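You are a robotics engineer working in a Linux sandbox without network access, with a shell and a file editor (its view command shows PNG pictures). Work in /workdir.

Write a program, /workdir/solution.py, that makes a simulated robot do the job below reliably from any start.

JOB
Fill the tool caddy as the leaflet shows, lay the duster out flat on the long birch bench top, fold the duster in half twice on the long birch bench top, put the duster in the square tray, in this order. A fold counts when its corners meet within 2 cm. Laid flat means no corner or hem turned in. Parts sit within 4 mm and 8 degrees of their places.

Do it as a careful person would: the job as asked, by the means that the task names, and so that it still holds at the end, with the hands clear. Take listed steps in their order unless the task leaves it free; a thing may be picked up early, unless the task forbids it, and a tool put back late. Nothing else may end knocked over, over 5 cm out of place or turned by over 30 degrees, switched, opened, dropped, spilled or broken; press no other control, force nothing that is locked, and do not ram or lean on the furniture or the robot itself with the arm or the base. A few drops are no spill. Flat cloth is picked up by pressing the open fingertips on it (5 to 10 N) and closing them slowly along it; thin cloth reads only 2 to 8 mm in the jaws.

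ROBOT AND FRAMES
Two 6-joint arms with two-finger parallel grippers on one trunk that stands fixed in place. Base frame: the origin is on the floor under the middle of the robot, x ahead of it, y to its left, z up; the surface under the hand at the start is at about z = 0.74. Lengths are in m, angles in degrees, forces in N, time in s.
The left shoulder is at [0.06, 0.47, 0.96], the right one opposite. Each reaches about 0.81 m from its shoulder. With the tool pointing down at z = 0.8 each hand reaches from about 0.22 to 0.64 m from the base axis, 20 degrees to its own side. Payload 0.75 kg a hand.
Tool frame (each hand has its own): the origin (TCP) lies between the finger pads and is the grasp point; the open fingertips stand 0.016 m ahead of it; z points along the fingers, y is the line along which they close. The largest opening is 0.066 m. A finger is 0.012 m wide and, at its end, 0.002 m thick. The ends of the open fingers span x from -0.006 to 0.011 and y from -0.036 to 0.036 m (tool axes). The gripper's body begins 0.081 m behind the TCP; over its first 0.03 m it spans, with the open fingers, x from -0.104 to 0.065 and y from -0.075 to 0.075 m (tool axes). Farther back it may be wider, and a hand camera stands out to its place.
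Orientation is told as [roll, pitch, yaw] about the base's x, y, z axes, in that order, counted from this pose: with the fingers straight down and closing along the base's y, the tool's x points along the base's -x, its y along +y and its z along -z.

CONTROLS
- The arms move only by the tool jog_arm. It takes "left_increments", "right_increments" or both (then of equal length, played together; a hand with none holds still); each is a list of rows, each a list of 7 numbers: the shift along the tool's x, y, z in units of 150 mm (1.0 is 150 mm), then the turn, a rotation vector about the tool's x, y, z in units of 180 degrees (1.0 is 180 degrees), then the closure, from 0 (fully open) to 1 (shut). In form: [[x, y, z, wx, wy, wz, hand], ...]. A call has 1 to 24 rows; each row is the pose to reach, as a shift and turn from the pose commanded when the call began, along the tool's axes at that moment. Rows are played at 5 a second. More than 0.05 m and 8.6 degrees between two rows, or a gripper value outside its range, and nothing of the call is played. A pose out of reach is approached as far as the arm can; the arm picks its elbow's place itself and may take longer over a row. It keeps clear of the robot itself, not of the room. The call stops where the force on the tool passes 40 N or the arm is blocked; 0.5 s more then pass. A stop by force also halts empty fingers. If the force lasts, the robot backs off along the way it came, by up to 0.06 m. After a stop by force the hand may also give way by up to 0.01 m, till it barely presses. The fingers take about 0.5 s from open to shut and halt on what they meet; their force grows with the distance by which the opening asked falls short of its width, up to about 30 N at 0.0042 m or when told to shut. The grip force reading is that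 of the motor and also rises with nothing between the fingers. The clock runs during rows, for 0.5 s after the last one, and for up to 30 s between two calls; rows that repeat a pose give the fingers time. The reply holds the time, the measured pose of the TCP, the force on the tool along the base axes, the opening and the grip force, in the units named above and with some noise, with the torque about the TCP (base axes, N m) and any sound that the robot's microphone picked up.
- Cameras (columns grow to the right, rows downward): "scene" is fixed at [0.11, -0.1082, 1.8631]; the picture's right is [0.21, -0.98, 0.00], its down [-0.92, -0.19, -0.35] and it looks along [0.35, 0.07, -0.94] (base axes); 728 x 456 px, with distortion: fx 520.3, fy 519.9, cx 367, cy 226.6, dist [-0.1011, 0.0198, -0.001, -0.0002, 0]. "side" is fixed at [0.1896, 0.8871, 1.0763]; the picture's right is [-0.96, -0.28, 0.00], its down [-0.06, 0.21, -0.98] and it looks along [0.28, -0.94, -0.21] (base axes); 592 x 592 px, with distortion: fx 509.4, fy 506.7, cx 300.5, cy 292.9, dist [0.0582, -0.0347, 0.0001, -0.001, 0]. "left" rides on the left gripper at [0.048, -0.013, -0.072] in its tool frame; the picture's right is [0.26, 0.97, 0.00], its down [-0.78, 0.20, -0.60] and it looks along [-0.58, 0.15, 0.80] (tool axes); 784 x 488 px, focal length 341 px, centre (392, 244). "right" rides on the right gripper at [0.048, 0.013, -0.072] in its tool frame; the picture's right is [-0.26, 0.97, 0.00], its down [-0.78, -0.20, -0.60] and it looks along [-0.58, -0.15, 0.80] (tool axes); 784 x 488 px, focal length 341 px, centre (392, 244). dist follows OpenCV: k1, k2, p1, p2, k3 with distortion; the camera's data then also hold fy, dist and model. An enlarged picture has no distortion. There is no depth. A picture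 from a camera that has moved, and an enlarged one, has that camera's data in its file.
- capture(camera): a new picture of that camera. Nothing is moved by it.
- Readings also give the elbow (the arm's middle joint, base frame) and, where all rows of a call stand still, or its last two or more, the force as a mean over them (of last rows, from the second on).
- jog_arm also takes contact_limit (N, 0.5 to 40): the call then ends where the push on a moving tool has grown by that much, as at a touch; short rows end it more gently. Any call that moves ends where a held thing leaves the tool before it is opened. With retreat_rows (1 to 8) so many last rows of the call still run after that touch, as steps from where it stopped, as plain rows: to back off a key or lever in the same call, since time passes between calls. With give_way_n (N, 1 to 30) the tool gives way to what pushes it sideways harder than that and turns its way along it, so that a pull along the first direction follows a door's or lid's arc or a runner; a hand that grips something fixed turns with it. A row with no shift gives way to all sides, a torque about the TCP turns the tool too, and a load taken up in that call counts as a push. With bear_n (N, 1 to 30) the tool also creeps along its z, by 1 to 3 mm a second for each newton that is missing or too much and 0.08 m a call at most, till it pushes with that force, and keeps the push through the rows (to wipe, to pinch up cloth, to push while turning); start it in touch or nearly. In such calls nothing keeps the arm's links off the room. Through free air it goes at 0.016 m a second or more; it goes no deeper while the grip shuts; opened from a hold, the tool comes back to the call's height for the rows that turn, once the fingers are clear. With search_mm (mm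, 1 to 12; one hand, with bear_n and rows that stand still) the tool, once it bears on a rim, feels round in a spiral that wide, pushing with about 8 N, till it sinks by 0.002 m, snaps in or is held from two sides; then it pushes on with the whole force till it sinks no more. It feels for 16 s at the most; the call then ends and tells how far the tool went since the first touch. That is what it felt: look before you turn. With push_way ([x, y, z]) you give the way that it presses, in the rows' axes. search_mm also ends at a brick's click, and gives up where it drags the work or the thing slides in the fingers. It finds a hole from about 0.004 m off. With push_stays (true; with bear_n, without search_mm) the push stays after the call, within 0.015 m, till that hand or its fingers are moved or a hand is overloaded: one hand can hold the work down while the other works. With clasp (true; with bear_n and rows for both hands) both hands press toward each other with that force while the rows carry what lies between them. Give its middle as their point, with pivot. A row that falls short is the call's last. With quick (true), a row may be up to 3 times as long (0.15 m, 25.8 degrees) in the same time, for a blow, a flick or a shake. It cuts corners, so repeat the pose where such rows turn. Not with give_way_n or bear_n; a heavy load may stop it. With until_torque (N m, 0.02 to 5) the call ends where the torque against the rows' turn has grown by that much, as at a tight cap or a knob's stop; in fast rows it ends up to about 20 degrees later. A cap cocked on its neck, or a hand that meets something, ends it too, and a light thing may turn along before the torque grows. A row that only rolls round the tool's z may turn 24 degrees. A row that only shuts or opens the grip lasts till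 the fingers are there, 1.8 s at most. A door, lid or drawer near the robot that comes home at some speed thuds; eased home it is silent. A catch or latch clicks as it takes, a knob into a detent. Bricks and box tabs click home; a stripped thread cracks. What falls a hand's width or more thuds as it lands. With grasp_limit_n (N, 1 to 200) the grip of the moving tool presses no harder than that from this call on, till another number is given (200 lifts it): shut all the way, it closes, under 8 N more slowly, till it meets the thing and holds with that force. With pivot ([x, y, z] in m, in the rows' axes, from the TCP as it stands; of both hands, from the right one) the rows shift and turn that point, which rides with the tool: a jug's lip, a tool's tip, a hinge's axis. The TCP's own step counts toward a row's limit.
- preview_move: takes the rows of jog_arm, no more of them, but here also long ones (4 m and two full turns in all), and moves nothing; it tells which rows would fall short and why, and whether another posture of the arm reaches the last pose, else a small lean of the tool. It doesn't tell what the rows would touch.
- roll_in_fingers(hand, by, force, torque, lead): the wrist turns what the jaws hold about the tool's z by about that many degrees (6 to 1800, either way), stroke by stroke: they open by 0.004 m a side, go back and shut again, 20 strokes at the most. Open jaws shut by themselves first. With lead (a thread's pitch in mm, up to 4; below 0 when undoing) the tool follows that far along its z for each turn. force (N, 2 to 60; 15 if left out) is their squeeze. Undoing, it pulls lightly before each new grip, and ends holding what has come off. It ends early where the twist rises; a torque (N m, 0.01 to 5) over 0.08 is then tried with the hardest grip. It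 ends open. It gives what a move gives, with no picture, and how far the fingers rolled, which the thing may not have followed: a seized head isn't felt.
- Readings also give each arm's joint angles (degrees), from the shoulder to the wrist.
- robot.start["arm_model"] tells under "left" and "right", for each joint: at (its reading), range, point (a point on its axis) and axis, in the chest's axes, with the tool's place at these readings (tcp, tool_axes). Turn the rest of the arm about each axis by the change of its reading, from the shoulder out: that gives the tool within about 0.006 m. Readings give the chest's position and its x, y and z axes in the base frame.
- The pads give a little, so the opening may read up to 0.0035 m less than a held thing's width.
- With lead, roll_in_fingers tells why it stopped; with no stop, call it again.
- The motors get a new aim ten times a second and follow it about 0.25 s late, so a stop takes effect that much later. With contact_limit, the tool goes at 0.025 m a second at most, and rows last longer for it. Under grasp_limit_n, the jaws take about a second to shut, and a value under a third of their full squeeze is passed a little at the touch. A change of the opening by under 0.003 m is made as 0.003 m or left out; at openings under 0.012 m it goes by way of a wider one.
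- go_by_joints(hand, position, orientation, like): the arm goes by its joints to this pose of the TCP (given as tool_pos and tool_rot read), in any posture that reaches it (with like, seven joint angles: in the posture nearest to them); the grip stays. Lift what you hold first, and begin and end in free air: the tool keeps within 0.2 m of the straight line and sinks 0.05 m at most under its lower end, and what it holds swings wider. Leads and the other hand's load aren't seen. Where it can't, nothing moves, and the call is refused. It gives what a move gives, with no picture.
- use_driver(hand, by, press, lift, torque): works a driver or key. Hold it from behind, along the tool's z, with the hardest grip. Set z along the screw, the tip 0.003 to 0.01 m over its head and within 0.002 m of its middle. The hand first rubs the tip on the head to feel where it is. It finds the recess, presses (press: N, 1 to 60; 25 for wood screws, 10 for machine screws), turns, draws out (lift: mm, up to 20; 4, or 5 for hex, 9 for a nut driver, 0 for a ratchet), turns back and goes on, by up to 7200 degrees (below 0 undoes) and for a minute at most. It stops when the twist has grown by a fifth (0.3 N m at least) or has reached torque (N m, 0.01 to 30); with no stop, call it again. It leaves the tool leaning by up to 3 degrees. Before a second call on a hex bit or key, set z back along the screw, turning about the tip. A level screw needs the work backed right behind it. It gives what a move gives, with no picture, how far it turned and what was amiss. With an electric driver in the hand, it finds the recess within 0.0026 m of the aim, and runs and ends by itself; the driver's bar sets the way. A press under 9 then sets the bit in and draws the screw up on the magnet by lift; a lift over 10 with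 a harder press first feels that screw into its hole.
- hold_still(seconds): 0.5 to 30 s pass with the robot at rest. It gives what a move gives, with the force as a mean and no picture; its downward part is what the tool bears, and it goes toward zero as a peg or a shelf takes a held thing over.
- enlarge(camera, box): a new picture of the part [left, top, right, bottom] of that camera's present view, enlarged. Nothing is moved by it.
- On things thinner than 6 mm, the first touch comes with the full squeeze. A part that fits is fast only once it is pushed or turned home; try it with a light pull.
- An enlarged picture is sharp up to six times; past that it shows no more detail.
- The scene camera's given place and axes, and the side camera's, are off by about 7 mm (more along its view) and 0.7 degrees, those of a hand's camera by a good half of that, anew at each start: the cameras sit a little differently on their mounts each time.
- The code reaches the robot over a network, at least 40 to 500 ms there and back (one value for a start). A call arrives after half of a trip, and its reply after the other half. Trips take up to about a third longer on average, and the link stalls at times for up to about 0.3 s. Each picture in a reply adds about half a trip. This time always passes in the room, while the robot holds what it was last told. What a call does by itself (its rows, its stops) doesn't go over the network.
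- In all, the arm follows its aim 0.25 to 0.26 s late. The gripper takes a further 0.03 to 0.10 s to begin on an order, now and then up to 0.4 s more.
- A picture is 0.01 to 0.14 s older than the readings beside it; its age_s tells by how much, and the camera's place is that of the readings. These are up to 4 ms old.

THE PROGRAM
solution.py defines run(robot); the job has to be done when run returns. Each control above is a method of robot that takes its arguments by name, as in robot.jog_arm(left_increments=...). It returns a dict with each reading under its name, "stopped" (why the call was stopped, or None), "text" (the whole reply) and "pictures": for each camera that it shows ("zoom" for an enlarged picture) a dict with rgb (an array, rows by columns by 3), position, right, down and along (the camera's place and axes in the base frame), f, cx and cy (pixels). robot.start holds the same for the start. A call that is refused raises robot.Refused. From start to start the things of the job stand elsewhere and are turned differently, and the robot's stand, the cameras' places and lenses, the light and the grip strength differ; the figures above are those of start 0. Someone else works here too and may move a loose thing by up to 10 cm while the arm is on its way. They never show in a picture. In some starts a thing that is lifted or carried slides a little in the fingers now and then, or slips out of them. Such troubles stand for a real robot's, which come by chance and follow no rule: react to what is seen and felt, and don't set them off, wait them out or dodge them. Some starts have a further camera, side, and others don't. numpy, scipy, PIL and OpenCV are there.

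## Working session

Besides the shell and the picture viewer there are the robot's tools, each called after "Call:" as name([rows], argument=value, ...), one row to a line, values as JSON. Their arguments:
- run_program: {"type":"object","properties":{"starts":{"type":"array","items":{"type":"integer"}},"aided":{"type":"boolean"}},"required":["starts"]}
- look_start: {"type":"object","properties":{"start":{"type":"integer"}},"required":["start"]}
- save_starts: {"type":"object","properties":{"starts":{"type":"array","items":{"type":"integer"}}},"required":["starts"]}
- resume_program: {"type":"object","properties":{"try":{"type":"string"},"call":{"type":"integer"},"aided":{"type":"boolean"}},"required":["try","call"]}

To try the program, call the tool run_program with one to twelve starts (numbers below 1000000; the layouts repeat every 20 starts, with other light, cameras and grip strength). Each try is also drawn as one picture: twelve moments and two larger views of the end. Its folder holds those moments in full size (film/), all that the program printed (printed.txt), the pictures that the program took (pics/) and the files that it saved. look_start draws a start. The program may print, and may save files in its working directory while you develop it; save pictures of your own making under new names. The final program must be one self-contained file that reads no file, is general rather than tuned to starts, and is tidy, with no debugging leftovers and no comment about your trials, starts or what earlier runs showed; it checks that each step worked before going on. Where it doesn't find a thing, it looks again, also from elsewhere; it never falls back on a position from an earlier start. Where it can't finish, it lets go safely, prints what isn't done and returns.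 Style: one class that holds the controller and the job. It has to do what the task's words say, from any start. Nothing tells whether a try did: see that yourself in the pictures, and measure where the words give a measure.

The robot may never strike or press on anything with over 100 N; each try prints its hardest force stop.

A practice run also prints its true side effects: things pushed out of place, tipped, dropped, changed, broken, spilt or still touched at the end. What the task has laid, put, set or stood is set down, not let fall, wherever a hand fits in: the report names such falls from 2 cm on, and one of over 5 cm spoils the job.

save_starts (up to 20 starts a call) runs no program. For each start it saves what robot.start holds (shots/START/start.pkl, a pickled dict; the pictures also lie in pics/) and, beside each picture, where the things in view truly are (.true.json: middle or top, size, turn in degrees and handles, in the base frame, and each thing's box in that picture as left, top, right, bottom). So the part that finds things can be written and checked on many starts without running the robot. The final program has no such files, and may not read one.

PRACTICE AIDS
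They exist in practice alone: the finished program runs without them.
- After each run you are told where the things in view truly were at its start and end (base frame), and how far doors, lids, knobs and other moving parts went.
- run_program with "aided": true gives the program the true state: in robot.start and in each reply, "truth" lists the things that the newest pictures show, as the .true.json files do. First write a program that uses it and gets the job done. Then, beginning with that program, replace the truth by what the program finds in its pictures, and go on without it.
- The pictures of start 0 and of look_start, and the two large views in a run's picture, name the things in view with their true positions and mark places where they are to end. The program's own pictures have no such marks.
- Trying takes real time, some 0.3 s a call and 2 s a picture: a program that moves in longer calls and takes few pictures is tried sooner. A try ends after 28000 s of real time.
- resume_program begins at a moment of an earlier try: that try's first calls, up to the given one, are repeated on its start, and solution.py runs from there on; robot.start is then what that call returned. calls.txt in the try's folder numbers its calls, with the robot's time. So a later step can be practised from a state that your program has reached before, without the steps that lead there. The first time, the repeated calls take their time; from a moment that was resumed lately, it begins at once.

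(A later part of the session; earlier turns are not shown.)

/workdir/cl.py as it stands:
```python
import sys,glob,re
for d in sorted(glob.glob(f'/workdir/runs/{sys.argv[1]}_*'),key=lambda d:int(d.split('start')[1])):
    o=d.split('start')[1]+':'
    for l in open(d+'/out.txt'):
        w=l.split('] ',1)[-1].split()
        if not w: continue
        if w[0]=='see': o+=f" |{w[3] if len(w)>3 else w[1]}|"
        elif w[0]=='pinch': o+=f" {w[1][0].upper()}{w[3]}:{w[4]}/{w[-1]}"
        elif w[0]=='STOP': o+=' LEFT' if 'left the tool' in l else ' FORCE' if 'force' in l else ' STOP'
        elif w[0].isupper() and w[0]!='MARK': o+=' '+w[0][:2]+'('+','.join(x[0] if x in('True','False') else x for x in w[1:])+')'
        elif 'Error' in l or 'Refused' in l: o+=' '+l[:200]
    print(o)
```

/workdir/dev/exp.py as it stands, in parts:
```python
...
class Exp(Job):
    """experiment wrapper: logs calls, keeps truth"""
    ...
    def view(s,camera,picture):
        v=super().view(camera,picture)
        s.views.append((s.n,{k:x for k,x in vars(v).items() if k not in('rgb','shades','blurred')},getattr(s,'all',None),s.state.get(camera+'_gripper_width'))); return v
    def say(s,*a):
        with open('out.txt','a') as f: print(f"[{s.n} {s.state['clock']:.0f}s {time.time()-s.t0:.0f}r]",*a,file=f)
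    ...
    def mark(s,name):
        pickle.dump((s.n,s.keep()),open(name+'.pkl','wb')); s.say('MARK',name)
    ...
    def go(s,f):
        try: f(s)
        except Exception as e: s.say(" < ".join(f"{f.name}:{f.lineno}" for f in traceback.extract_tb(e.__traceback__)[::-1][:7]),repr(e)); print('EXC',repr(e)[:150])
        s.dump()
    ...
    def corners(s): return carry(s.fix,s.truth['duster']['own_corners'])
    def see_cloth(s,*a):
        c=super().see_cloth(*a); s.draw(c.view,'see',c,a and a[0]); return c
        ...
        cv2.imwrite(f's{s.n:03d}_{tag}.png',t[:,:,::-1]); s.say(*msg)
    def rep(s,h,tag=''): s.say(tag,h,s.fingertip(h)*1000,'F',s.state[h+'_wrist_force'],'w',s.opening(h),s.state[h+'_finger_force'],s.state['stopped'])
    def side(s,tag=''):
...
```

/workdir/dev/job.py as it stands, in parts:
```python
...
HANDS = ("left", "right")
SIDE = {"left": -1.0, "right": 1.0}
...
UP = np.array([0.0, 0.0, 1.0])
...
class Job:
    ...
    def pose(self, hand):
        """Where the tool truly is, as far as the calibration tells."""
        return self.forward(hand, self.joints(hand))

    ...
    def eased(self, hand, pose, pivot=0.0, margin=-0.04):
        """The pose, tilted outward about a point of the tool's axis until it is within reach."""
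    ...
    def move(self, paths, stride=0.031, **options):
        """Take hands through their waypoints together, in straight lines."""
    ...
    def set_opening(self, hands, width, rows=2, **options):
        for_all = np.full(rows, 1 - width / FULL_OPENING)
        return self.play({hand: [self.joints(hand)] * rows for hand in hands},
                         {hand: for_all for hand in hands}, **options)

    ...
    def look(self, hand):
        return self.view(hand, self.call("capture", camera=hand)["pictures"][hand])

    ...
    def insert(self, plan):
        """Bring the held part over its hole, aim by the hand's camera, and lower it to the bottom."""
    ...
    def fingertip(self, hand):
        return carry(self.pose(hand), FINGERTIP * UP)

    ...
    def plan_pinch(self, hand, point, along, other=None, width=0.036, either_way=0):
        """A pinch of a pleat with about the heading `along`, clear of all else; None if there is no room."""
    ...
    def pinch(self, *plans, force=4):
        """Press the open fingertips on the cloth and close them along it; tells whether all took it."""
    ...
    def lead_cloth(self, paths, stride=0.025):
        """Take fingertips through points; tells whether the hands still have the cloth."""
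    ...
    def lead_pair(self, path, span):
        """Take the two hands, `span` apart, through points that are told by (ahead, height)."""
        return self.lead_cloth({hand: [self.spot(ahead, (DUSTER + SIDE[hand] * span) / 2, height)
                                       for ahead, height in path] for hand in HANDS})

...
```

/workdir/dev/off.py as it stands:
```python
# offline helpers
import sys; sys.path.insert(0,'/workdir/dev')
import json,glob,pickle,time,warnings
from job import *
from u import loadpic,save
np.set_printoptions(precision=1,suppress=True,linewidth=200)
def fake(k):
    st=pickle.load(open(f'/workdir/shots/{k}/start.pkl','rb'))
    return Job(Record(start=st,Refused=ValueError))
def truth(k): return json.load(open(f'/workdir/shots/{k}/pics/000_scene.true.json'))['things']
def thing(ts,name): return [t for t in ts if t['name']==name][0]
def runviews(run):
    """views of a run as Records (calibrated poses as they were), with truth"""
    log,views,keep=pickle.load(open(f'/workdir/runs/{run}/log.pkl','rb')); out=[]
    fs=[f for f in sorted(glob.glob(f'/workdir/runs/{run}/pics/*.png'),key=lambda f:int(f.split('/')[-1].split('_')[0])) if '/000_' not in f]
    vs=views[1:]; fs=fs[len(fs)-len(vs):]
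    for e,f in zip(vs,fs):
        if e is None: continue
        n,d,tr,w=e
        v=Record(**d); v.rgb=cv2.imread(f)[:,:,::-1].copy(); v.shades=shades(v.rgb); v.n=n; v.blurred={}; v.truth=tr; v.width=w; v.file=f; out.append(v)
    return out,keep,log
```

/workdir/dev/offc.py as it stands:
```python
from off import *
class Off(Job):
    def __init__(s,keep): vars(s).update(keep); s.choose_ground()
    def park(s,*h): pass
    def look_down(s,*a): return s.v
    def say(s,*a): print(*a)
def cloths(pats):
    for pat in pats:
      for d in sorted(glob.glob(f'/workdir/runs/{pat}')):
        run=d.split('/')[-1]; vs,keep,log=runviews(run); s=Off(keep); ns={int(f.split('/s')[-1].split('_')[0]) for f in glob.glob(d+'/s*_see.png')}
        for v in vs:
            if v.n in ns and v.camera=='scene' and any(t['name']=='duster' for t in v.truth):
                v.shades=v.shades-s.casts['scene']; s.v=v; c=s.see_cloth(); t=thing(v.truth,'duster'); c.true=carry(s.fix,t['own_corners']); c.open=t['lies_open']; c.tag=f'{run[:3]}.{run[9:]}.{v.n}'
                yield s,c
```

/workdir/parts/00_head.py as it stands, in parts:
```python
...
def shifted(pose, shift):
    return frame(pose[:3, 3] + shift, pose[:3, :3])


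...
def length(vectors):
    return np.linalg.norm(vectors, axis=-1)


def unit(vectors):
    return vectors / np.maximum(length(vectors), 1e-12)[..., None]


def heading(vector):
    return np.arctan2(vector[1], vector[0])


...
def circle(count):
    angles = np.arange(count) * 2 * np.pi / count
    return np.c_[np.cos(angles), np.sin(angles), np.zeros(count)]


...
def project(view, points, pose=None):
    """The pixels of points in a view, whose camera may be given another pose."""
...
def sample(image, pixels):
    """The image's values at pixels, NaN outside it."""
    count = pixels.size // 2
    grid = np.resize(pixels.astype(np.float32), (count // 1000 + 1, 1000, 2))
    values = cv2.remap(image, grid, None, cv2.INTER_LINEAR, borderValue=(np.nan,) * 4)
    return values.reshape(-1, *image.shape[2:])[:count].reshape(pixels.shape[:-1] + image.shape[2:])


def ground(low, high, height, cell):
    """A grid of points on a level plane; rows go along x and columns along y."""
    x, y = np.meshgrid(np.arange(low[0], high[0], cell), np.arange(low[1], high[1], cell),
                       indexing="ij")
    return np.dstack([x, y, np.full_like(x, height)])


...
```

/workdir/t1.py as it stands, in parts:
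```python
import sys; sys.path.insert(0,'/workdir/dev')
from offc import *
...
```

Call:
run_program(starts=[0,1,4,7,11,13,14,19], aided=true)

```text
start 0: the program ran to its end; ended at 380 s after 144 calls; force stops 0; side effects: none; picture: runs/025_start0/film.png
truly, at the start (base frame, m): parts tube middle [0.394, 0.044, 0.783], turned 16.0 degrees; parts tube middle [0.456, 0.061, 0.783], turned 40.0 degrees; parts tube middle [0.456, 0.205, 0.783], turned 17.0 degrees; parts tube middle [0.387, 0.169, 0.783], turned -112.0 degrees; gear oil dropper middle [0.342, 0.16, 0.789], turned -168.0 degrees; round pin punch middle [0.43, 0.13, 0.791], turned -90.0 degrees; duster middle [0.494, -0.188, 0.756], its own corners [[0.578, -0.139, 0.741], [0.59, -0.223, 0.748], [0.405, -0.196, 0.741], [0.432, -0.128, 0.741]], 27% lying open; long birch bench top top [0.67, -0.16, 0.74], turned -90.0 degrees; square tray top [0.413, -0.469, 0.744], turned -93.0 degrees; tool caddy middle [0.535, 0.13, 0.766], turned -90.0 degrees; caddy board middle [0.45, 0.13, 0.744], turned -90.0 degrees
truly, at the end (base frame, m): parts tube middle [0.394, 0.044, 0.783], turned 16.0 degrees; parts tube middle [0.456, 0.061, 0.783], turned 40.0 degrees; parts tube middle [0.456, 0.205, 0.783], turned 17.0 degrees; parts tube middle [0.387, 0.169, 0.783], turned -112.0 degrees; gear oil dropper middle [0.342, 0.16, 0.789], turned -168.0 degrees; round pin punch middle [0.43, 0.13, 0.791], turned -90.0 degrees; duster middle [0.405, -0.165, 0.742], its own corners [[0.315, -0.319, 0.747], [0.32, -0.042, 0.751], [0.535, -0.008, 0.741], [0.547, -0.296, 0.755]], 86% lying open; long birch bench top top [0.67, -0.16, 0.74], turned -90.0 degrees; square tray top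 [0.413, -0.469, 0.744], turned -93.0 degrees

start 1: the program ran to its end; ended at 259 s after 99 calls; force stops 0; side effects: duster is still touched; picture: runs/025_start1/film.png
truly, at the start (base frame, m): parts tube middle [0.434, 0.011, 0.783], turned -151.0 degrees; parts tube middle [0.343, -0.004, 0.783], turned -90.0 degrees; parts tube middle [0.396, 0.151, 0.783], turned -112.0 degrees; parts tube middle [0.347, 0.077, 0.783], turned -90.0 degrees; gear oil dropper middle [0.441, 0.16, 0.789], turned -109.0 degrees; round pin punch middle [0.43, 0.08, 0.791], turned -90.0 degrees; duster middle [0.527, -0.223, 0.756], its own corners [[0.594, -0.164, 0.741], [0.623, -0.238, 0.744], [0.456, -0.223, 0.741], [0.489, -0.136, 0.741]], 26% lying open; long birch bench top top [0.67, -0.21, 0.74], turned -90.0 degrees; square tray top [0.397, -0.528, 0.744], turned -92.0 degrees; caddy board middle [0.45, 0.08, 0.744], turned -90.0 degrees; tool caddy middle [0.535, 0.08, 0.766], turned -90.0 degrees
truly, at the end (base frame, m): parts tube middle [0.434, 0.011, 0.783], turned -151.0 degrees; parts tube middle [0.343, -0.004, 0.783], turned -90.0 degrees; parts tube middle [0.396, 0.151, 0.783], turned -112.0 degrees; parts tube middle [0.347, 0.077, 0.783], turned -90.0 degrees; gear oil dropper middle [0.441, 0.16, 0.789], turned -109.0 degrees; round pin punch middle [0.43, 0.08, 0.791], turned -90.0 degrees; duster middle [0.478, -0.191, 0.966], its own corners [[0.502, -0.309, 1.022], [0.556, -0.334, 0.874], [0.458, -0.086, 0.812], [0.426, -0.038, 1.012]], 14% lying open; long birch bench top top [0.67, -0.21, 0.74], turned -90.0 degrees; square tray top [0.397, -0.528, 0.744], turned -92.0 degrees; tool caddy middle [0.535, 0.08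, 0.766], turned -90.0 degrees; caddy board middle [0.45, 0.08, 0.744], turned -90.0 degrees; square tray middle [0.397, -0.528, 0.752], turned -92.0 degrees; caddy leaflet middle [0.876, -0.197, 0.873], turned -78.0 degrees
EXC Refused('row 1 steps farther than a row can; nothing moved')

start 4: the program ran to its end; ended at 424 s after 168 calls; force stops 0; side effects: none; picture: runs/025_start4/film.png
truly, at the start (base frame, m): parts tube middle [0.405, 0.023, 0.783], turned -36.0 degrees; parts tube middle [0.351, 0.062, 0.783], turned 54.0 degrees; parts tube middle [0.3, 0.126, 0.783], turned -140.0 degrees; parts tube middle [0.406, 0.171, 0.783], turned -21.0 degrees; gear oil dropper middle [0.312, 0.194, 0.789], turned 117.0 degrees; round pin punch middle [0.38, 0.13, 0.791], turned -90.0 degrees; duster middle [0.465, -0.205, 0.756], its own corners [[0.542, -0.164, 0.741], [0.552, -0.248, 0.743], [0.377, -0.19, 0.741], [0.427, -0.111, 0.741]], 26% lying open; long birch bench top top [0.62, -0.16, 0.74], turned -90.0 degrees; square tray top [0.38, -0.457, 0.744], turned -95.0 degrees; caddy board middle [0.4, 0.13, 0.744], turned -90.0 degrees; tool caddy middle [0.485, 0.13, 0.766], turned -90.0 degrees
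truly, at the end (base frame, m): parts tube middle [0.405, 0.023, 0.783], turned -36.0 degrees; parts tube middle [0.351, 0.062, 0.783], turned 54.0 degrees; parts tube middle [0.3, 0.126, 0.783], turned -140.0 degrees; parts tube middle [0.406, 0.171, 0.783], turned -21.0 degrees; gear oil dropper middle [0.312, 0.194, 0.789], turned 117.0 degrees; round pin punch middle [0.38, 0.13, 0.791], turned -90.0 degrees; duster middle [0.378, -0.189, 0.743], its own corners [[0.298, -0.021, 0.746], [0.335, -0.282, 0.742], [0.492, -0.35, 0.746], [0.528, -0.075, 0.741]], 79% lying open; long birch bench top top [0.62, -0.16, 0.74], turned -90.0 degrees; square tray top [0.38, -0.457, 0.744], turned -95.0 degrees; caddy board middle [0.4, 0.13, 0.744], turned -90.0 degrees

start 7: the program ran to its end; ended at 383 s after 149 calls; force stops 0; side effects: none; picture: runs/025_start7/film.png
truly, at the start (base frame, m): parts tube middle [0.443, 0.181, 0.783], turned -153.0 degrees; parts tube middle [0.352, 0.246, 0.783], turned -158.0 degrees; parts tube middle [0.395, 0.219, 0.783], turned -91.0 degrees; parts tube middle [0.331, 0.319, 0.783], turned -7.0 degrees; gear oil dropper middle [0.426, 0.307, 0.789], turned 170.0 degrees; round pin punch middle [0.43, 0.23, 0.791], turned -90.0 degrees; duster middle [0.395, -0.046, 0.755], its own corners [[0.454, 0.007, 0.741], [0.491, -0.063, 0.749], [0.304, -0.065, 0.741], [0.346, 0.037, 0.741]], 27% lying open; long birch bench top top [0.67, -0.06, 0.74], turned -90.0 degrees; square tray top [0.403, -0.341, 0.744], turned -84.0 degrees; caddy board middle [0.45, 0.23, 0.744], turned -90.0 degrees; tool caddy middle [0.535, 0.23, 0.766], turned -90.0 degrees; square tray middle [0.403, -0.341, 0.752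], turned -84.0 degrees
truly, at the end (base frame, m): parts tube middle [0.443, 0.181, 0.783], turned -153.0 degrees; parts tube middle [0.352, 0.246, 0.783], turned -158.0 degrees; parts tube middle [0.395, 0.219, 0.783], turned -91.0 degrees; parts tube middle [0.331, 0.319, 0.783], turned -7.0 degrees; gear oil dropper middle [0.426, 0.307, 0.789], turned 170.0 degrees; round pin punch middle [0.43, 0.23, 0.791], turned -90.0 degrees; duster middle [0.405, -0.04, 0.743], its own corners [[0.307, -0.208, 0.755], [0.563, -0.157, 0.741], [0.508, 0.128, 0.751], [0.319, 0.076, 0.742]], 83% lying open; long birch bench top top [0.67, -0.06, 0.74], turned -90.0 degrees; square tray top [0.403, -0.341, 0.744], turned -84.0 degrees; square tray middle [0.403, -0.341, 0.752], turned -84.0 degrees

start 11: the program ran to its end; ended at 147 s after 64 calls; force stops 0; side effects: duster is still touched; picture: runs/025_start11/film.png
truly, at the start (base frame, m): parts tube middle [0.348, 0.016, 0.783], turned -156.0 degrees; parts tube middle [0.345, -0.04, 0.783], turned -42.0 degrees; parts tube middle [0.412, 0.039, 0.783], turned -115.0 degrees; parts tube middle [0.396, 0.119, 0.783], turned 161.0 degrees; gear oil dropper middle [0.342, 0.121, 0.789], turned -170.0 degrees; round pin punch middle [0.43, 0.08, 0.791], turned -90.0 degrees; duster middle [0.506, -0.161, 0.757], its own corners [[0.592, -0.12, 0.742], [0.601, -0.201, 0.748], [0.452, -0.119, 0.741], [0.499, -0.068, 0.741]], 24% lying open; long birch bench top top [0.67, -0.21, 0.74], turned -90.0 degrees; square tray top [0.42, -0.495, 0.744], turned -81.0 degrees; caddy board middle [0.45, 0.08, 0.744], turned -90.0 degrees; tool caddy middle [0.535, 0.08, 0.766], turned -90.0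 degrees
truly, at the end (base frame, m): parts tube middle [0.348, 0.016, 0.783], turned -156.0 degrees; parts tube middle [0.345, -0.04, 0.783], turned -42.0 degrees; parts tube middle [0.412, 0.039, 0.783], turned -115.0 degrees; parts tube middle [0.396, 0.119, 0.783], turned 161.0 degrees; gear oil dropper middle [0.342, 0.121, 0.789], turned -170.0 degrees; round pin punch middle [0.43, 0.08, 0.791], turned -90.0 degrees; duster middle [0.445, -0.191, 0.989], its own corners [[0.433, -0.319, 0.842], [0.457, -0.336, 1.086], [0.424, -0.06, 1.024], [0.412, -0.053, 0.895]], 11% lying open; long birch bench top top [0.67, -0.21, 0.74], turned -90.0 degrees; square tray top [0.42, -0.495, 0.744], turned -81.0 degrees; tool caddy middle [0.535, 0.08, 0.766], turned -90.0 degrees; caddy board middle [0.45, 0.08, 0.744], turned -90.0 degrees; square tray middle [0.42, -0.495, 0.752], turned -81.0 degrees
EXC Refused('row 1 steps farther than a row can; nothing moved')

start 13: the program ran to its end; ended at 479 s after 163 calls; force stops 0; side effects: none; picture: runs/025_start13/film.png
truly, at the start (base frame, m): parts tube middle [0.44, 0.104, 0.783], turned -70.0 degrees; parts tube middle [0.365, 0.061, 0.783], turned -9.0 degrees; parts tube middle [0.455, 0.221, 0.783], turned 105.0 degrees; parts tube middle [0.365, 0.106, 0.783], turned 90.0 degrees; gear oil dropper middle [0.34, 0.234, 0.789], turned 2.0 degrees; round pin punch middle [0.43, 0.18, 0.791], turned -90.0 degrees; duster middle [0.424, -0.133, 0.758], its own corners [[0.506, -0.075, 0.741], [0.517, -0.162, 0.748], [0.333, -0.16, 0.743], [0.399, -0.049, 0.741]], 27% lying open; long birch bench top top [0.67, -0.11, 0.74], turned -90.0 degrees; square tray top [0.425, -0.406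, 0.744], turned -85.0 degrees; caddy board middle [0.45, 0.18, 0.744], turned -90.0 degrees; tool caddy middle [0.535, 0.18, 0.766], turned -90.0 degrees; square tray middle [0.425, -0.406, 0.752], turned -85.0 degrees
truly, at the end (base frame, m): parts tube middle [0.44, 0.104, 0.783], turned -70.0 degrees; parts tube middle [0.365, 0.061, 0.783], turned -9.0 degrees; parts tube middle [0.455, 0.221, 0.783], turned 105.0 degrees; parts tube middle [0.365, 0.106, 0.783], turned 90.0 degrees; gear oil dropper middle [0.34, 0.234, 0.789], turned 2.0 degrees; round pin punch middle [0.43, 0.18, 0.791], turned -90.0 degrees; duster middle [0.361, -0.133, 0.745], its own corners [[0.295, 0.04, 0.741], [0.326, -0.225, 0.742], [0.459, -0.217, 0.744], [0.493, -0.058, 0.741]], 61% lying open; long birch bench top top [0.67, -0.11, 0.74], turned -90.0 degrees; square tray top [0.424, -0.407, 0.744], turned -85.0 degrees

start 14: the program ran to its end; ended at 411 s after 153 calls; force stops 0; side effects: none; picture: runs/025_start14/film.png
truly, at the start (base frame, m): parts tube middle [0.368, 0.063, 0.783], turned 85.0 degrees; parts tube middle [0.289, 0.106, 0.783], turned 83.0 degrees; parts tube middle [0.347, 0.23, 0.783], turned 162.0 degrees; parts tube middle [0.283, 0.186, 0.783], turned -70.0 degrees; gear oil dropper middle [0.295, 0.26, 0.789], turned -90.0 degrees; round pin punch middle [0.38, 0.18, 0.791], turned -90.0 degrees; duster middle [0.436, -0.062, 0.757], its own corners [[0.527, -0.024, 0.743], [0.533, -0.096, 0.762], [0.347, -0.064, 0.742], [0.462, 0.015, 0.752]], 26% lying open; long birch bench top top [0.62, -0.11, 0.74], turned -90.0 degrees; square tray top [0.371, -0.391, 0.744], turned -90.0 degrees; caddy board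 middle [0.4, 0.18, 0.744], turned -90.0 degrees; tool caddy middle [0.485, 0.18, 0.766], turned -90.0 degrees; square tray middle [0.371, -0.391, 0.752], turned -90.0 degrees
truly, at the end (base frame, m): parts tube middle [0.368, 0.063, 0.783], turned 86.0 degrees; parts tube middle [0.289, 0.106, 0.783], turned 83.0 degrees; parts tube middle [0.347, 0.23, 0.783], turned 161.0 degrees; parts tube middle [0.283, 0.186, 0.783], turned -70.0 degrees; gear oil dropper middle [0.295, 0.26, 0.789], turned -90.0 degrees; round pin punch middle [0.38, 0.18, 0.791], turned -90.0 degrees; duster middle [0.384, -0.106, 0.744], its own corners [[0.283, -0.256, 0.743], [0.513, -0.241, 0.741], [0.489, 0.025, 0.741], [0.306, 0.03, 0.744]], 75% lying open; long birch bench top top [0.62, -0.11, 0.74], turned -90.0 degrees; square tray top [0.385, -0.393, 0.744], turned -91.0 degrees; caddy board middle [0.4, 0.18, 0.744], turned -90.0 degrees; square tray middle [0.385, -0.393, 0.752], turned -91.0 degrees

start 19: the program ran to its end; ended at 450 s after 155 calls; force stops 0; side effects: none; picture: runs/025_start19/film.png
truly, at the start (base frame, m): parts tube middle [0.397, 0.016, 0.783], turned 26.0 degrees; parts tube middle [0.404, 0.069, 0.783], turned -34.0 degrees; parts tube middle [0.395, 0.198, 0.783], turned 137.0 degrees; parts tube middle [0.321, 0.124, 0.783], turned 44.0 degrees; gear oil dropper middle [0.309, 0.176, 0.789], turned -42.0 degrees; round pin punch middle [0.38, 0.13, 0.791], turned -90.0 degrees; duster middle [0.441, -0.182, 0.757], its own corners [[0.494, -0.121, 0.741], [0.535, -0.186, 0.743], [0.351, -0.224, 0.741], [0.398, -0.108, 0.741]], 27% lying open; long birch bench top top [0.62, -0.16, 0.74], turned -90.0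 degrees; square tray top [0.373, -0.478, 0.744], turned -92.0 degrees; caddy board middle [0.4, 0.13, 0.744], turned -90.0 degrees; tool caddy middle [0.485, 0.13, 0.766], turned -90.0 degrees
truly, at the end (base frame, m): parts tube middle [0.397, 0.016, 0.783], turned 26.0 degrees; parts tube middle [0.404, 0.069, 0.783], turned -34.0 degrees; parts tube middle [0.395, 0.198, 0.783], turned 137.0 degrees; parts tube middle [0.321, 0.124, 0.783], turned 44.0 degrees; gear oil dropper middle [0.309, 0.176, 0.789], turned -42.0 degrees; round pin punch middle [0.38, 0.13, 0.791], turned -90.0 degrees; duster middle [0.358, -0.204, 0.746], its own corners [[0.476, -0.119, 0.741], [0.388, -0.381, 0.769], [0.382, -0.291, 0.745], [0.302, -0.022, 0.742]], 63% lying open; long birch bench top top [0.62, -0.16, 0.74], turned -90.0 degrees; square tray top [0.373, -0.478, 0.744], turned -92.0 degrees; caddy board middle [0.4, 0.13, 0.744], turned -90.0 degrees
```

```bash
cd /workdir && python cl.py 025 && python grid.py 025 0.45 see
```

```text
0: |0.27| DR(1.0,0.9) R3:29/2.2 |0.31| DR(1.2,1.0) R1:21/0.0 |0.32| DR(1.2,0.9) R1:19/1.2 |0.44| SP(1.9,0.9,0.0) LEFT L1:14/1.6 R2:27/1.8 |0.86| SP(2.7,0.9,0.9) L1:6/2.0 R0:14/2.0 |0.87| SP(2.9,1.0,0.9) L1:41/1.6 R0:17/1.8 |0.86| SP(2.9,1.0,1.0) L1:33/2.2 R0:20/3.2 |0.86|
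1: |0.26| DR(0.3,0.0) R1:28/2.0 |0.44| SP(1.2,0.4,0.0) LEFT L1:26/2.0 R2:32/4.0 STOP STOP STOP |0.29| DR(0.6,0.5) R3:28/2.2 |0.42| SP(1.2,0.5,0.0) L3:19/2.4 R0:32/2.4 [98 259s 360r] _answer:53 < call:67 < call:301 < call:22 < play:328 < move:404 < lead_cloth:1163 Refused('row 1 steps farther than a row can; nothing moved')

4: |0.26| DR(1.0,0.8) R2:22/2.3 |0.51| SP(1.8,0.8,0.0) L2:23/1.6 R1:11/3.2 |0.8| DR(1.3,1.0) R0:21/2.2 |0.45| SP(2.0,1.0,0.0) LEFT L0:30/1.7 R1:43/2.2 |0.78| SP(2.4,1.0,0.8) L0:29/2.1 R3:13/2.9 |0.71| SP(1.4,1.0,0.0) L0:51/2.0 R1:47/2.3 |0.62| SP(2.0,1.0,0.0) L0:13/2.2 R1:29/2.1 |0.79|
7: |0.27| DR(0.8,0.6) R2:26/1.9 |0.57| SP(0.8,0.3,0.2) LEFT L2:4/2.0 R1:25/2.0 |0.81| SP(2.5,0.8,1.0) L3:6/1.7 R0:13/1.7 |0.87| SP(2.5,0.8,1.0) LEFT L3:10/2.0 R0:12/1.7 |0.87| SP(1.9,0.4,1.0) L3:10/2.0 R0:25/9.0 |0.86| SP(1.5,0.2,1.0) L3:10/1.9 R0:25/10.0 |0.86| SP(1.2,0.0,1.0) LEFT L3:10/1.9 R0:24/2.4 |0.83|
11: |0.24| DR(0.7,0.7) R2:27/2.3 |0.37| SP(1.2,0.7,0.0) L2:30/2.0 R1:13/2.3 [63 147s 206r] _answer:53 < call:67 < call:301 < call:22 < play:328 < move:404 < lead_cloth:1163 Refused('row 1 steps farther than a row can; nothing moved')

13: |0.27| DR(1.0,0.9) LEFT R2:42/1.8 |0.43| DR(1.3,1.0) R0:18/2.0 |0.47| SP(2.0,1.0,0.0) L0:16/1.8 R1:6/2.7 |0.75| SP(1.6,1.0,0.1) L0:18/2.7 R1:59/2.0 |0.68| SP(1.4,1.0,0.0) L0:15/2.2 R3:11/1.8 |0.8| DR(1.2,1.0) R0:19/2.0 |0.46| SP(1.9,1.0,0.1) LEFT L0:23/2.0 R1:68/2.5 |0.61|
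14: |0.26| DR(0.9,0.8) R2:29/2.6 |0.43| SP(2.0,0.8,0.7) LEFT L2:11/2.1 R1:80/2.6 |0.51| SP(1.7,0.8,0.0) LEFT L2:14/1.8 R0:91/1.8 |0.55| SP(2.7,0.9,0.9) LEFT L3:8/1.6 R0:8/1.0 |0.81| SP(2.1,0.9,0.4) L3:12/2.1 R0:19/2.1 |0.8| SP(1.6,0.4,0.7) LEFT L2:27/2.3 R1:5/2.1 |0.92| SP(1.5,0.5,0.5) L3:8/2.1 R0:13/1.8 |0.75|
19: |0.27| DR(0.7,0.5) R2:39/2.0 |0.44| SP(2.0,0.6,0.8) L2:32/2.0 R1:14/2.0 |0.7| DR(1.3,1.0) R0:20/1.7 |0.48| SP(2.0,1.0,0.0) L0:22/2.7 R3:37/3.7 |0.65| SP(2.8,1.0,1.0) L0:21/1.7 R1:33/1.7 |0.81| DR(1.3,0.9) R3:19/1.7 |0.44| SP(1.9,0.9,0.0) L3:14/1.7 R2:31/2.0 |0.63|
(1584, 1408, 3)
```

View /workdir/v/a.png

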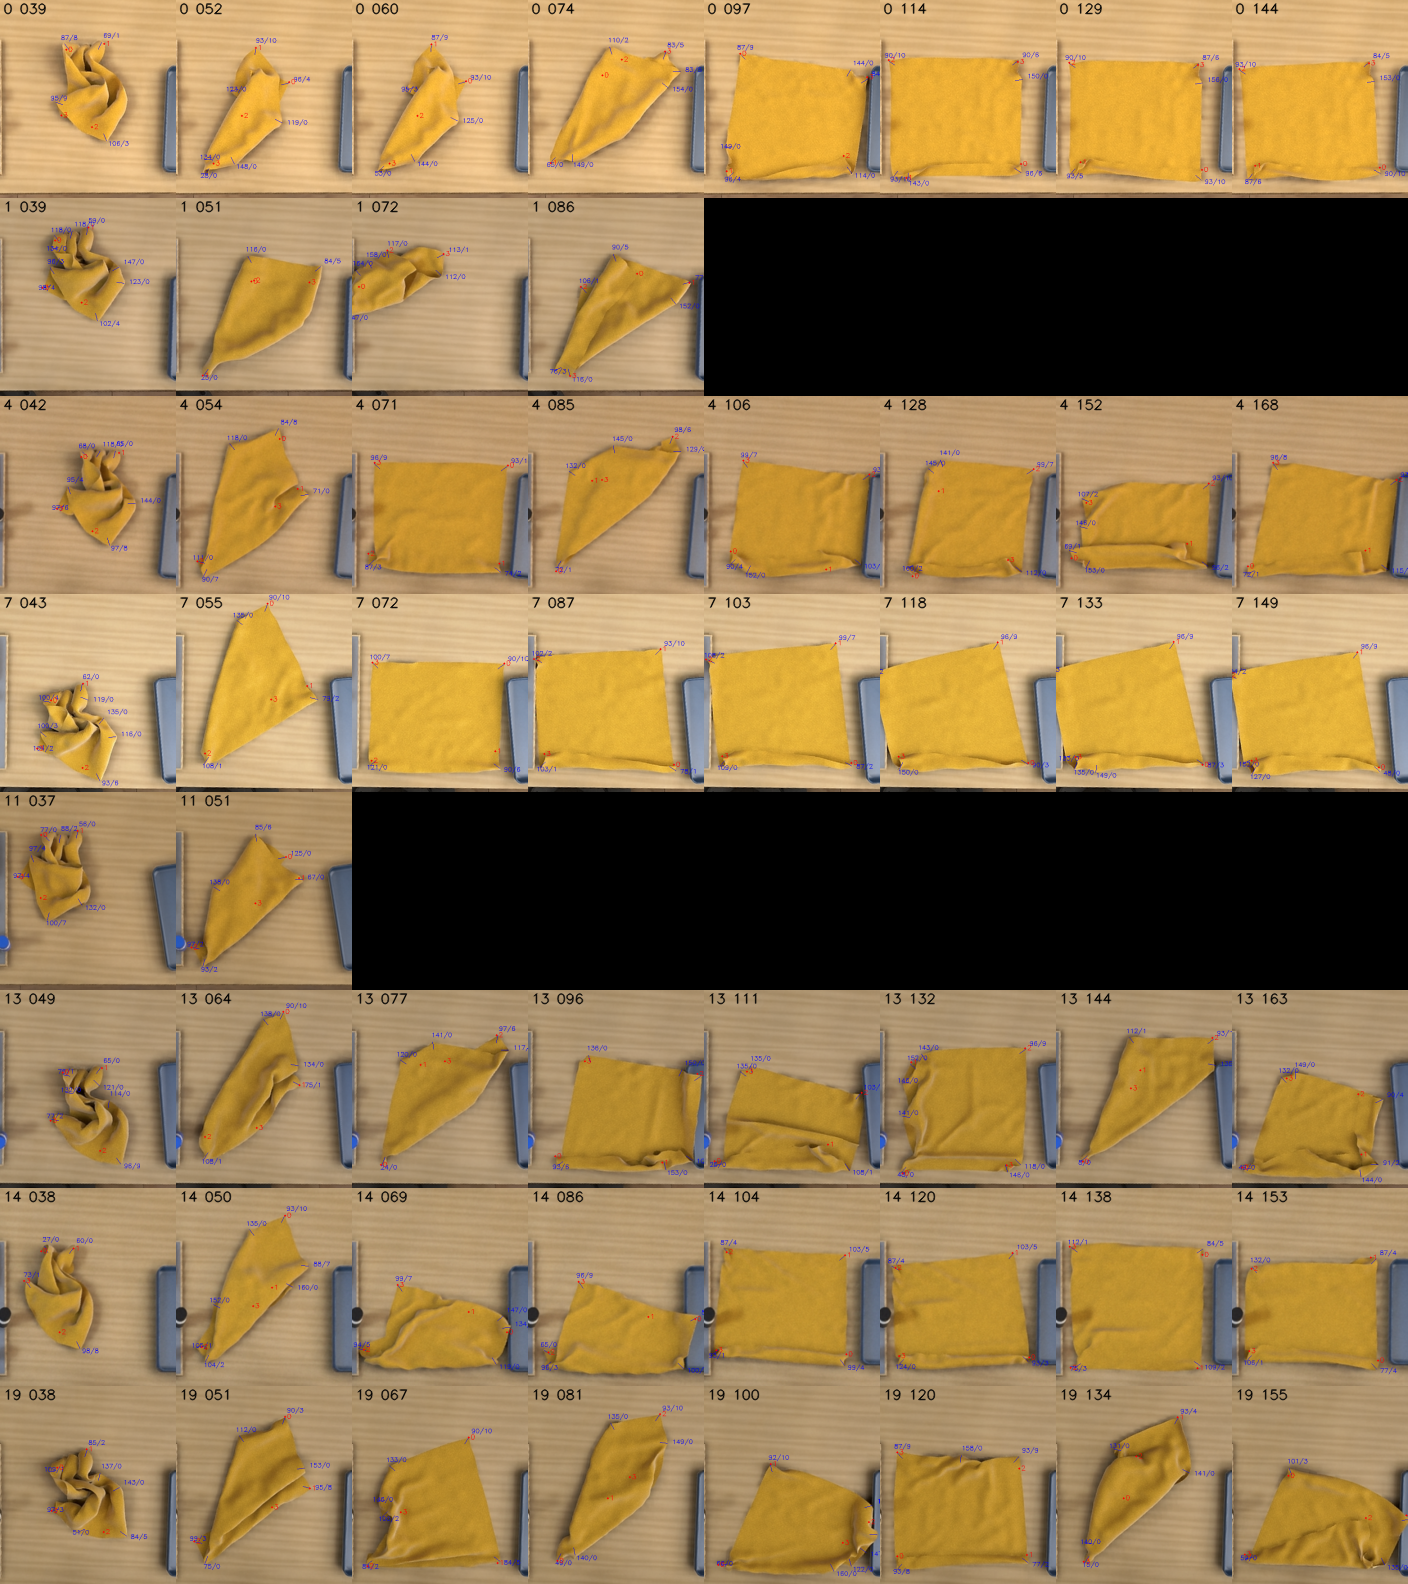

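```bash
cd /workdir && rm -f v/a.png; python - <<'E'
import cv2,numpy as np,glob,json,sys,pickle
sys.path.insert(0,'/workdir/dev')
from offc import *
ims=[]
for s,c in cloths(['025_start0','025_start7','025_start4','025_start14']):
    if c.share<.76: continue
    m=s.origin; g=ground(m[:2]-(.03,.34),m[:2]+(.09,.03),BENCH+.003,.0007)[::-1,::-1]
    t=np.ascontiguousarray(np.nan_to_num(sample(c.view.rgb.astype(np.float32),project(c.view,g))).astype(np.uint8))
    px=lambda p:(int((g[0,0,1]-p[1])/.0007),int((g[0,0,0]-p[0])/.0007))
    for i,p in enumerate(c.true): cv2.circle(t,px(p),2,(255,0,0),-1); cv2.putText(t,f'{i}:{(p[2]-.74)*1000:.0f}',px(p-[-.004,.004,0]),0,.45,(255,0,0),1)
    cv2.putText(t,c.tag+f' {c.open}',(200,14),0,.5,(0,0,0),1); ims.append(t[:170,:528])
ims=ims[:15]; ims+=[ims[0]*0]*(-len(ims)%3)
cv2.imwrite('v/a.png',np.vstack([np.hstack(ims[i:i+3]) for i in range(0,len(ims),3)])[:,:,::-1])
E
grep -h "pinch\|see\|stretch" runs/025_start7/out.txt | cut -c1-150 | head -24
```

```text
[43 68s 64r] see 0.25 open 0.27 top 0.792 [[163, 85, 1], [199, 155, 9], [12, 155, 1], [55, 53, 1]] quad [[56, 54], [-15, 192], [84, 228], [176, 78]]
[47 87s 85r] pinch right corner 2 26 lean 0/0 w 1.9
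[55 110s 121r] see 0.55 open 0.57 top 0.765 [[378, 174, 1], [195, 262, 1], [44, 35, 10], [165, 183, 1]] quad [[22, 36], [164, 285], [376, 174], [173, 
[61 128s 143r] pinch left corner 2 4 lean 0/0 w 2.0
[61 128s 143r] pinch right corner 1 25 lean 0/0 w 2.0
[65 135s 157r] stretch 0.263 0.262
[72 155s 184r] see 0.8 open 0.81 top 0.765 [[244, 310, 1], [49, 289, 1], [29, 14, 1], [247, 17, 1]] quad [[19, 11], [11, 298], [242, 309], [247, 19]]
[77 175s 203r] pinch left corner 3 6 lean 21/15 w 1.7
[77 175s 203r] pinch right corner 0 13 lean 7/0 w 1.7
[80 181s 213r] stretch 0.267 0.266
[87 201s 239r] see 0.85 open 0.87 top 0.759 [[19, 296, 11], [277, 265, 2], [254, -15, 10], [44, 7, 6]] quad [[13, -1], [7, 299], [277, 264], [256, -12
[93 220s 258r] pinch left corner 3 10 lean 0/0 w 2.0
[93 220s 258r] pinch right corner 0 12 lean 0/0 w 1.7
[96 226s 269r] stretch 0.268 0.266
[103 246s 294r] see 0.85 open 0.87 top 0.758 [[23, 298, 10], [290, 263, 2], [253, -24, 10], [39, 11, 4]] quad [[16, 8], [18, 300], [289, 262], [252, -
[108 264s 312r] pinch left corner 3 10 lean 0/0 w 2.0
[108 264s 312r] pinch right corner 0 25 lean 0/0 w 9.0
[111 270s 323r] stretch 0.268 0.266
[118 290s 350r] see 0.84 open 0.86 top 0.761 [[23, 300, 15], [291, 232, 1], [220, -49, 10], [38, 12, 5]] quad [[10, 15], [22, 300], [291, 232], [217, 
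[123 308s 369r] pinch left corner 3 10 lean 0/0 w 1.9
[123 308s 369r] pinch right corner 0 25 lean 0/0 w 10.0
[126 313s 380r] stretch 0.268 0.265
[133 333s 406r] see 0.84 open 0.86 top 0.766 [[19, 297, 15], [292, 232, 1], [225, -49, 10], [37, 14, 6]] quad [[11, 11], [21, 298], [291, 233], [223, 
[139 357s 431r] pinch left corner 3 10 lean 0/0 w 1.9
```

View /workdir/v/a.png

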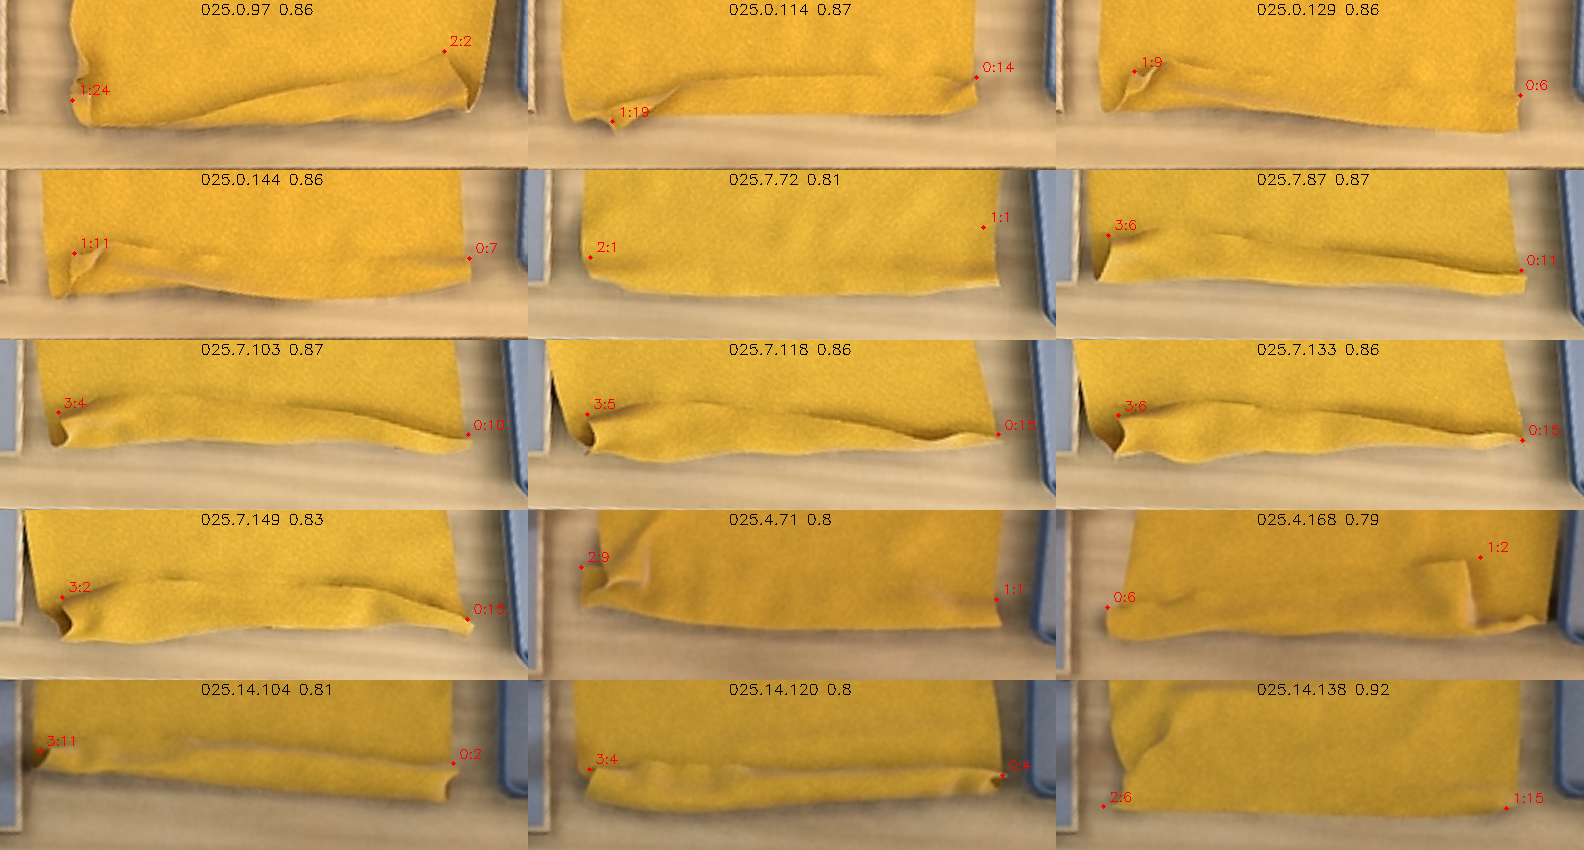

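```bash
cd /workdir
python - <<'E'
p='/workdir/dev/exp.py'; t=open(p).read()
t=t.replace("    def rep(s,h","""    def hand(s,h,tag=''):
        v=s.look(h); c=project(v,s.fingertip(h)).astype(int); im=v.rgb[max(0,c[1]-110):c[1]+150,max(0,c[0]-130):c[0]+130]
        cv2.imwrite(f's{s.n:03d}_{h[0]}{tag}.png',im[:,:,::-1])
    def tails(s,tag=''):
        C=s.corners(); s.say(tag,*[f"{h[0]} tip {((s.fingertip(h)-s.origin)*[1000,-1000,1000]).round()} corner {((C[length(C-s.fingertip(h)).argmin()]-s.fingertip(h))*[1000,-1000,1000]).round()}" for h in s.pleats])
    def variant(s):
        n=int(open('/workdir/v/n').read()); open('/workdir/v/n','w').write(str(n+1)); s.say('VARIANT',n); return n
    def rep(s,h""")
open(p,'w').write(t)
E
echo 0 > v/n
cat > solution.py <<'E'
import sys; sys.path.insert(0,'/workdir/dev')
from exp import *
def pics(s,tag):
    for h in HANDS: s.hand(h,tag)
    s.tails(tag)
def main(s):
    inset,width,stroke,tilt=[(.010,.032,.025,0),(.003,.028,.025,0),(.022,.028,.03,0)][s.variant()]
    c=s.see_cloth(); a,b=c.corners[:2]; u=unit(b-a); n=np.cross(UP,u)
    L=s.plan_pinch('left',a+.014*u+inset*n,heading(u),width=width); R=s.plan_pinch('right',b-.014*u+inset*n,heading(u),L,width)
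    s.pinch(L,R); pics(s,'pinch'); span=length(L.point-R.point); t=inset+width/2
    s.lead_pair([(0.02, 0.04), (-0.01, 0.1), (-0.01, 0.135)], span); pics(s,'up')
    fr,fl=s.see_cloth().corners[2:]; u=unit(fr-fl); n=np.cross(UP,u)
    s.lead_cloth({h:[(fl+fr)/2+SIDE[h]*span/2*u-short*n+z*UP for short,z in ((.165,.1),(.115,.1),(.06,.062),(t+.006,.02),(t,.006))] for h in HANDS},.015)
    pics(s,'down'); s.set_opening(HANDS,.016,3); pics(s,'open')
    s.move({h:shifted(s.pose(h),stroke*n) for h in HANDS},stride=.008); pics(s,'stroke')
    s.move({h:s.eased(h,shifted(s.pose(h),.07*UP)) for h in HANDS}); s.pleats={}; s.see_cloth(); s.mark('f1')
def run(robot): Exp(robot,'/workdir/runs/022_start13/it4.pkl').go(main)
E
```

```text
(no output)
```

Call:
resume_program(try="runs/022_start13", call=128, aided=true)

```text
start 13: the program ran to its end; ended at 406 s after 25 calls; force stops 0; side effects: none; picture: runs/026_start13/film.png
truly, at the start (base frame, m): parts tube middle [0.44, 0.104, 0.783], turned -70.0 degrees; parts tube middle [0.365, 0.061, 0.783], turned -9.0 degrees; parts tube middle [0.455, 0.221, 0.783], turned 105.0 degrees; parts tube middle [0.365, 0.106, 0.783], turned 90.0 degrees; gear oil dropper middle [0.34, 0.234, 0.789], turned 2.0 degrees; round pin punch middle [0.43, 0.18, 0.791], turned -90.0 degrees; duster middle [0.424, -0.133, 0.758], its own corners [[0.506, -0.075, 0.741], [0.517, -0.162, 0.748], [0.333, -0.16, 0.743], [0.399, -0.049, 0.741]], 27% lying open; long birch bench top top [0.67, -0.11, 0.74], turned -90.0 degrees; square tray top [0.425, -0.406, 0.744], turned -85.0 degrees; caddy board middle [0.45, 0.18, 0.744], turned -90.0 degrees; tool caddy middle [0.535, 0.18, 0.766], turned -90.0 degrees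; square tray middle [0.425, -0.406, 0.752], turned -85.0 degrees
truly, at the end (base frame, m): parts tube middle [0.44, 0.104, 0.783], turned -70.0 degrees; parts tube middle [0.366, 0.06, 0.783], turned -10.0 degrees; parts tube middle [0.455, 0.221, 0.783], turned 105.0 degrees; parts tube middle [0.365, 0.106, 0.783], turned 90.0 degrees; gear oil dropper middle [0.34, 0.234, 0.789], turned 2.0 degrees; round pin punch middle [0.43, 0.18, 0.791], turned -90.0 degrees; duster middle [0.419, -0.108, 0.742], its own corners [[0.514, -0.243, 0.741], [0.504, -0.242, 0.745], [0.451, 0.042, 0.76], [0.468, 0.04, 0.741]], 51% lying open; long birch bench top top [0.67, -0.11, 0.74], turned -90.0 degrees; square tray top [0.425, -0.406, 0.744], turned -85.0 degrees
```

Call:
resume_program(try="runs/022_start13", call=128, aided=true)

```text
start 13: the program ran to its end; ended at 400 s after 26 calls; force stops 0; side effects: none; picture: runs/027_start13/film.png
truly, at the start (base frame, m): parts tube middle [0.44, 0.104, 0.783], turned -70.0 degrees; parts tube middle [0.365, 0.061, 0.783], turned -9.0 degrees; parts tube middle [0.455, 0.221, 0.783], turned 105.0 degrees; parts tube middle [0.365, 0.106, 0.783], turned 90.0 degrees; gear oil dropper middle [0.34, 0.234, 0.789], turned 2.0 degrees; round pin punch middle [0.43, 0.18, 0.791], turned -90.0 degrees; duster middle [0.424, -0.133, 0.758], its own corners [[0.506, -0.075, 0.741], [0.517, -0.162, 0.748], [0.333, -0.16, 0.743], [0.399, -0.049, 0.741]], 27% lying open; long birch bench top top [0.67, -0.11, 0.74], turned -90.0 degrees; square tray top [0.425, -0.406, 0.744], turned -85.0 degrees; caddy board middle [0.45, 0.18, 0.744], turned -90.0 degrees; tool caddy middle [0.535, 0.18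, 0.766], turned -90.0 degrees; square tray middle [0.425, -0.406, 0.752], turned -85.0 degrees
truly, at the end (base frame, m): parts tube middle [0.44, 0.104, 0.783], turned -70.0 degrees; parts tube middle [0.366, 0.06, 0.783], turned -10.0 degrees; parts tube middle [0.455, 0.221, 0.783], turned 105.0 degrees; parts tube middle [0.365, 0.106, 0.783], turned 90.0 degrees; gear oil dropper middle [0.34, 0.234, 0.789], turned 2.0 degrees; round pin punch middle [0.43, 0.18, 0.791], turned -90.0 degrees; duster middle [0.434, -0.113, 0.743], its own corners [[0.514, -0.254, 0.741], [0.507, -0.253, 0.745], [0.5, 0.025, 0.75], [0.494, 0.034, 0.743]], 50% lying open; long birch bench top top [0.67, -0.11, 0.74], turned -90.0 degrees; square tray top [0.425, -0.406, 0.744], turned -85.0 degrees
```

Call:
resume_program(try="runs/022_start13", call=128, aided=true)

```text
start 13: the program ran to its end; ended at 396 s after 26 calls; force stops 0; side effects: none; picture: runs/028_start13/film.png
truly, at the start (base frame, m): parts tube middle [0.44, 0.104, 0.783], turned -70.0 degrees; parts tube middle [0.365, 0.061, 0.783], turned -9.0 degrees; parts tube middle [0.455, 0.221, 0.783], turned 105.0 degrees; parts tube middle [0.365, 0.106, 0.783], turned 90.0 degrees; gear oil dropper middle [0.34, 0.234, 0.789], turned 2.0 degrees; round pin punch middle [0.43, 0.18, 0.791], turned -90.0 degrees; duster middle [0.424, -0.133, 0.758], its own corners [[0.506, -0.075, 0.741], [0.517, -0.162, 0.748], [0.333, -0.16, 0.743], [0.399, -0.049, 0.741]], 27% lying open; long birch bench top top [0.67, -0.11, 0.74], turned -90.0 degrees; square tray top [0.425, -0.406, 0.744], turned -85.0 degrees; caddy board middle [0.45, 0.18, 0.744], turned -90.0 degrees;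 tool caddy middle [0.535, 0.18, 0.766], turned -90.0 degrees; square tray middle [0.425, -0.406, 0.752], turned -85.0 degrees
truly, at the end (base frame, m): parts tube middle [0.44, 0.104, 0.783], turned -70.0 degrees; parts tube middle [0.366, 0.06, 0.783], turned -10.0 degrees; parts tube middle [0.455, 0.221, 0.783], turned 105.0 degrees; parts tube middle [0.365, 0.106, 0.783], turned 90.0 degrees; gear oil dropper middle [0.34, 0.234, 0.789], turned 2.0 degrees; round pin punch middle [0.43, 0.18, 0.791], turned -90.0 degrees; duster middle [0.398, -0.122, 0.743], its own corners [[0.495, -0.251, 0.741], [0.457, -0.258, 0.759], [0.393, 0.023, 0.748], [0.428, 0.031, 0.744]], 47% lying open; long birch bench top top [0.67, -0.11, 0.74], turned -90.0 degrees; square tray top [0.425, -0.406, 0.744], turned -85.0 degrees
```

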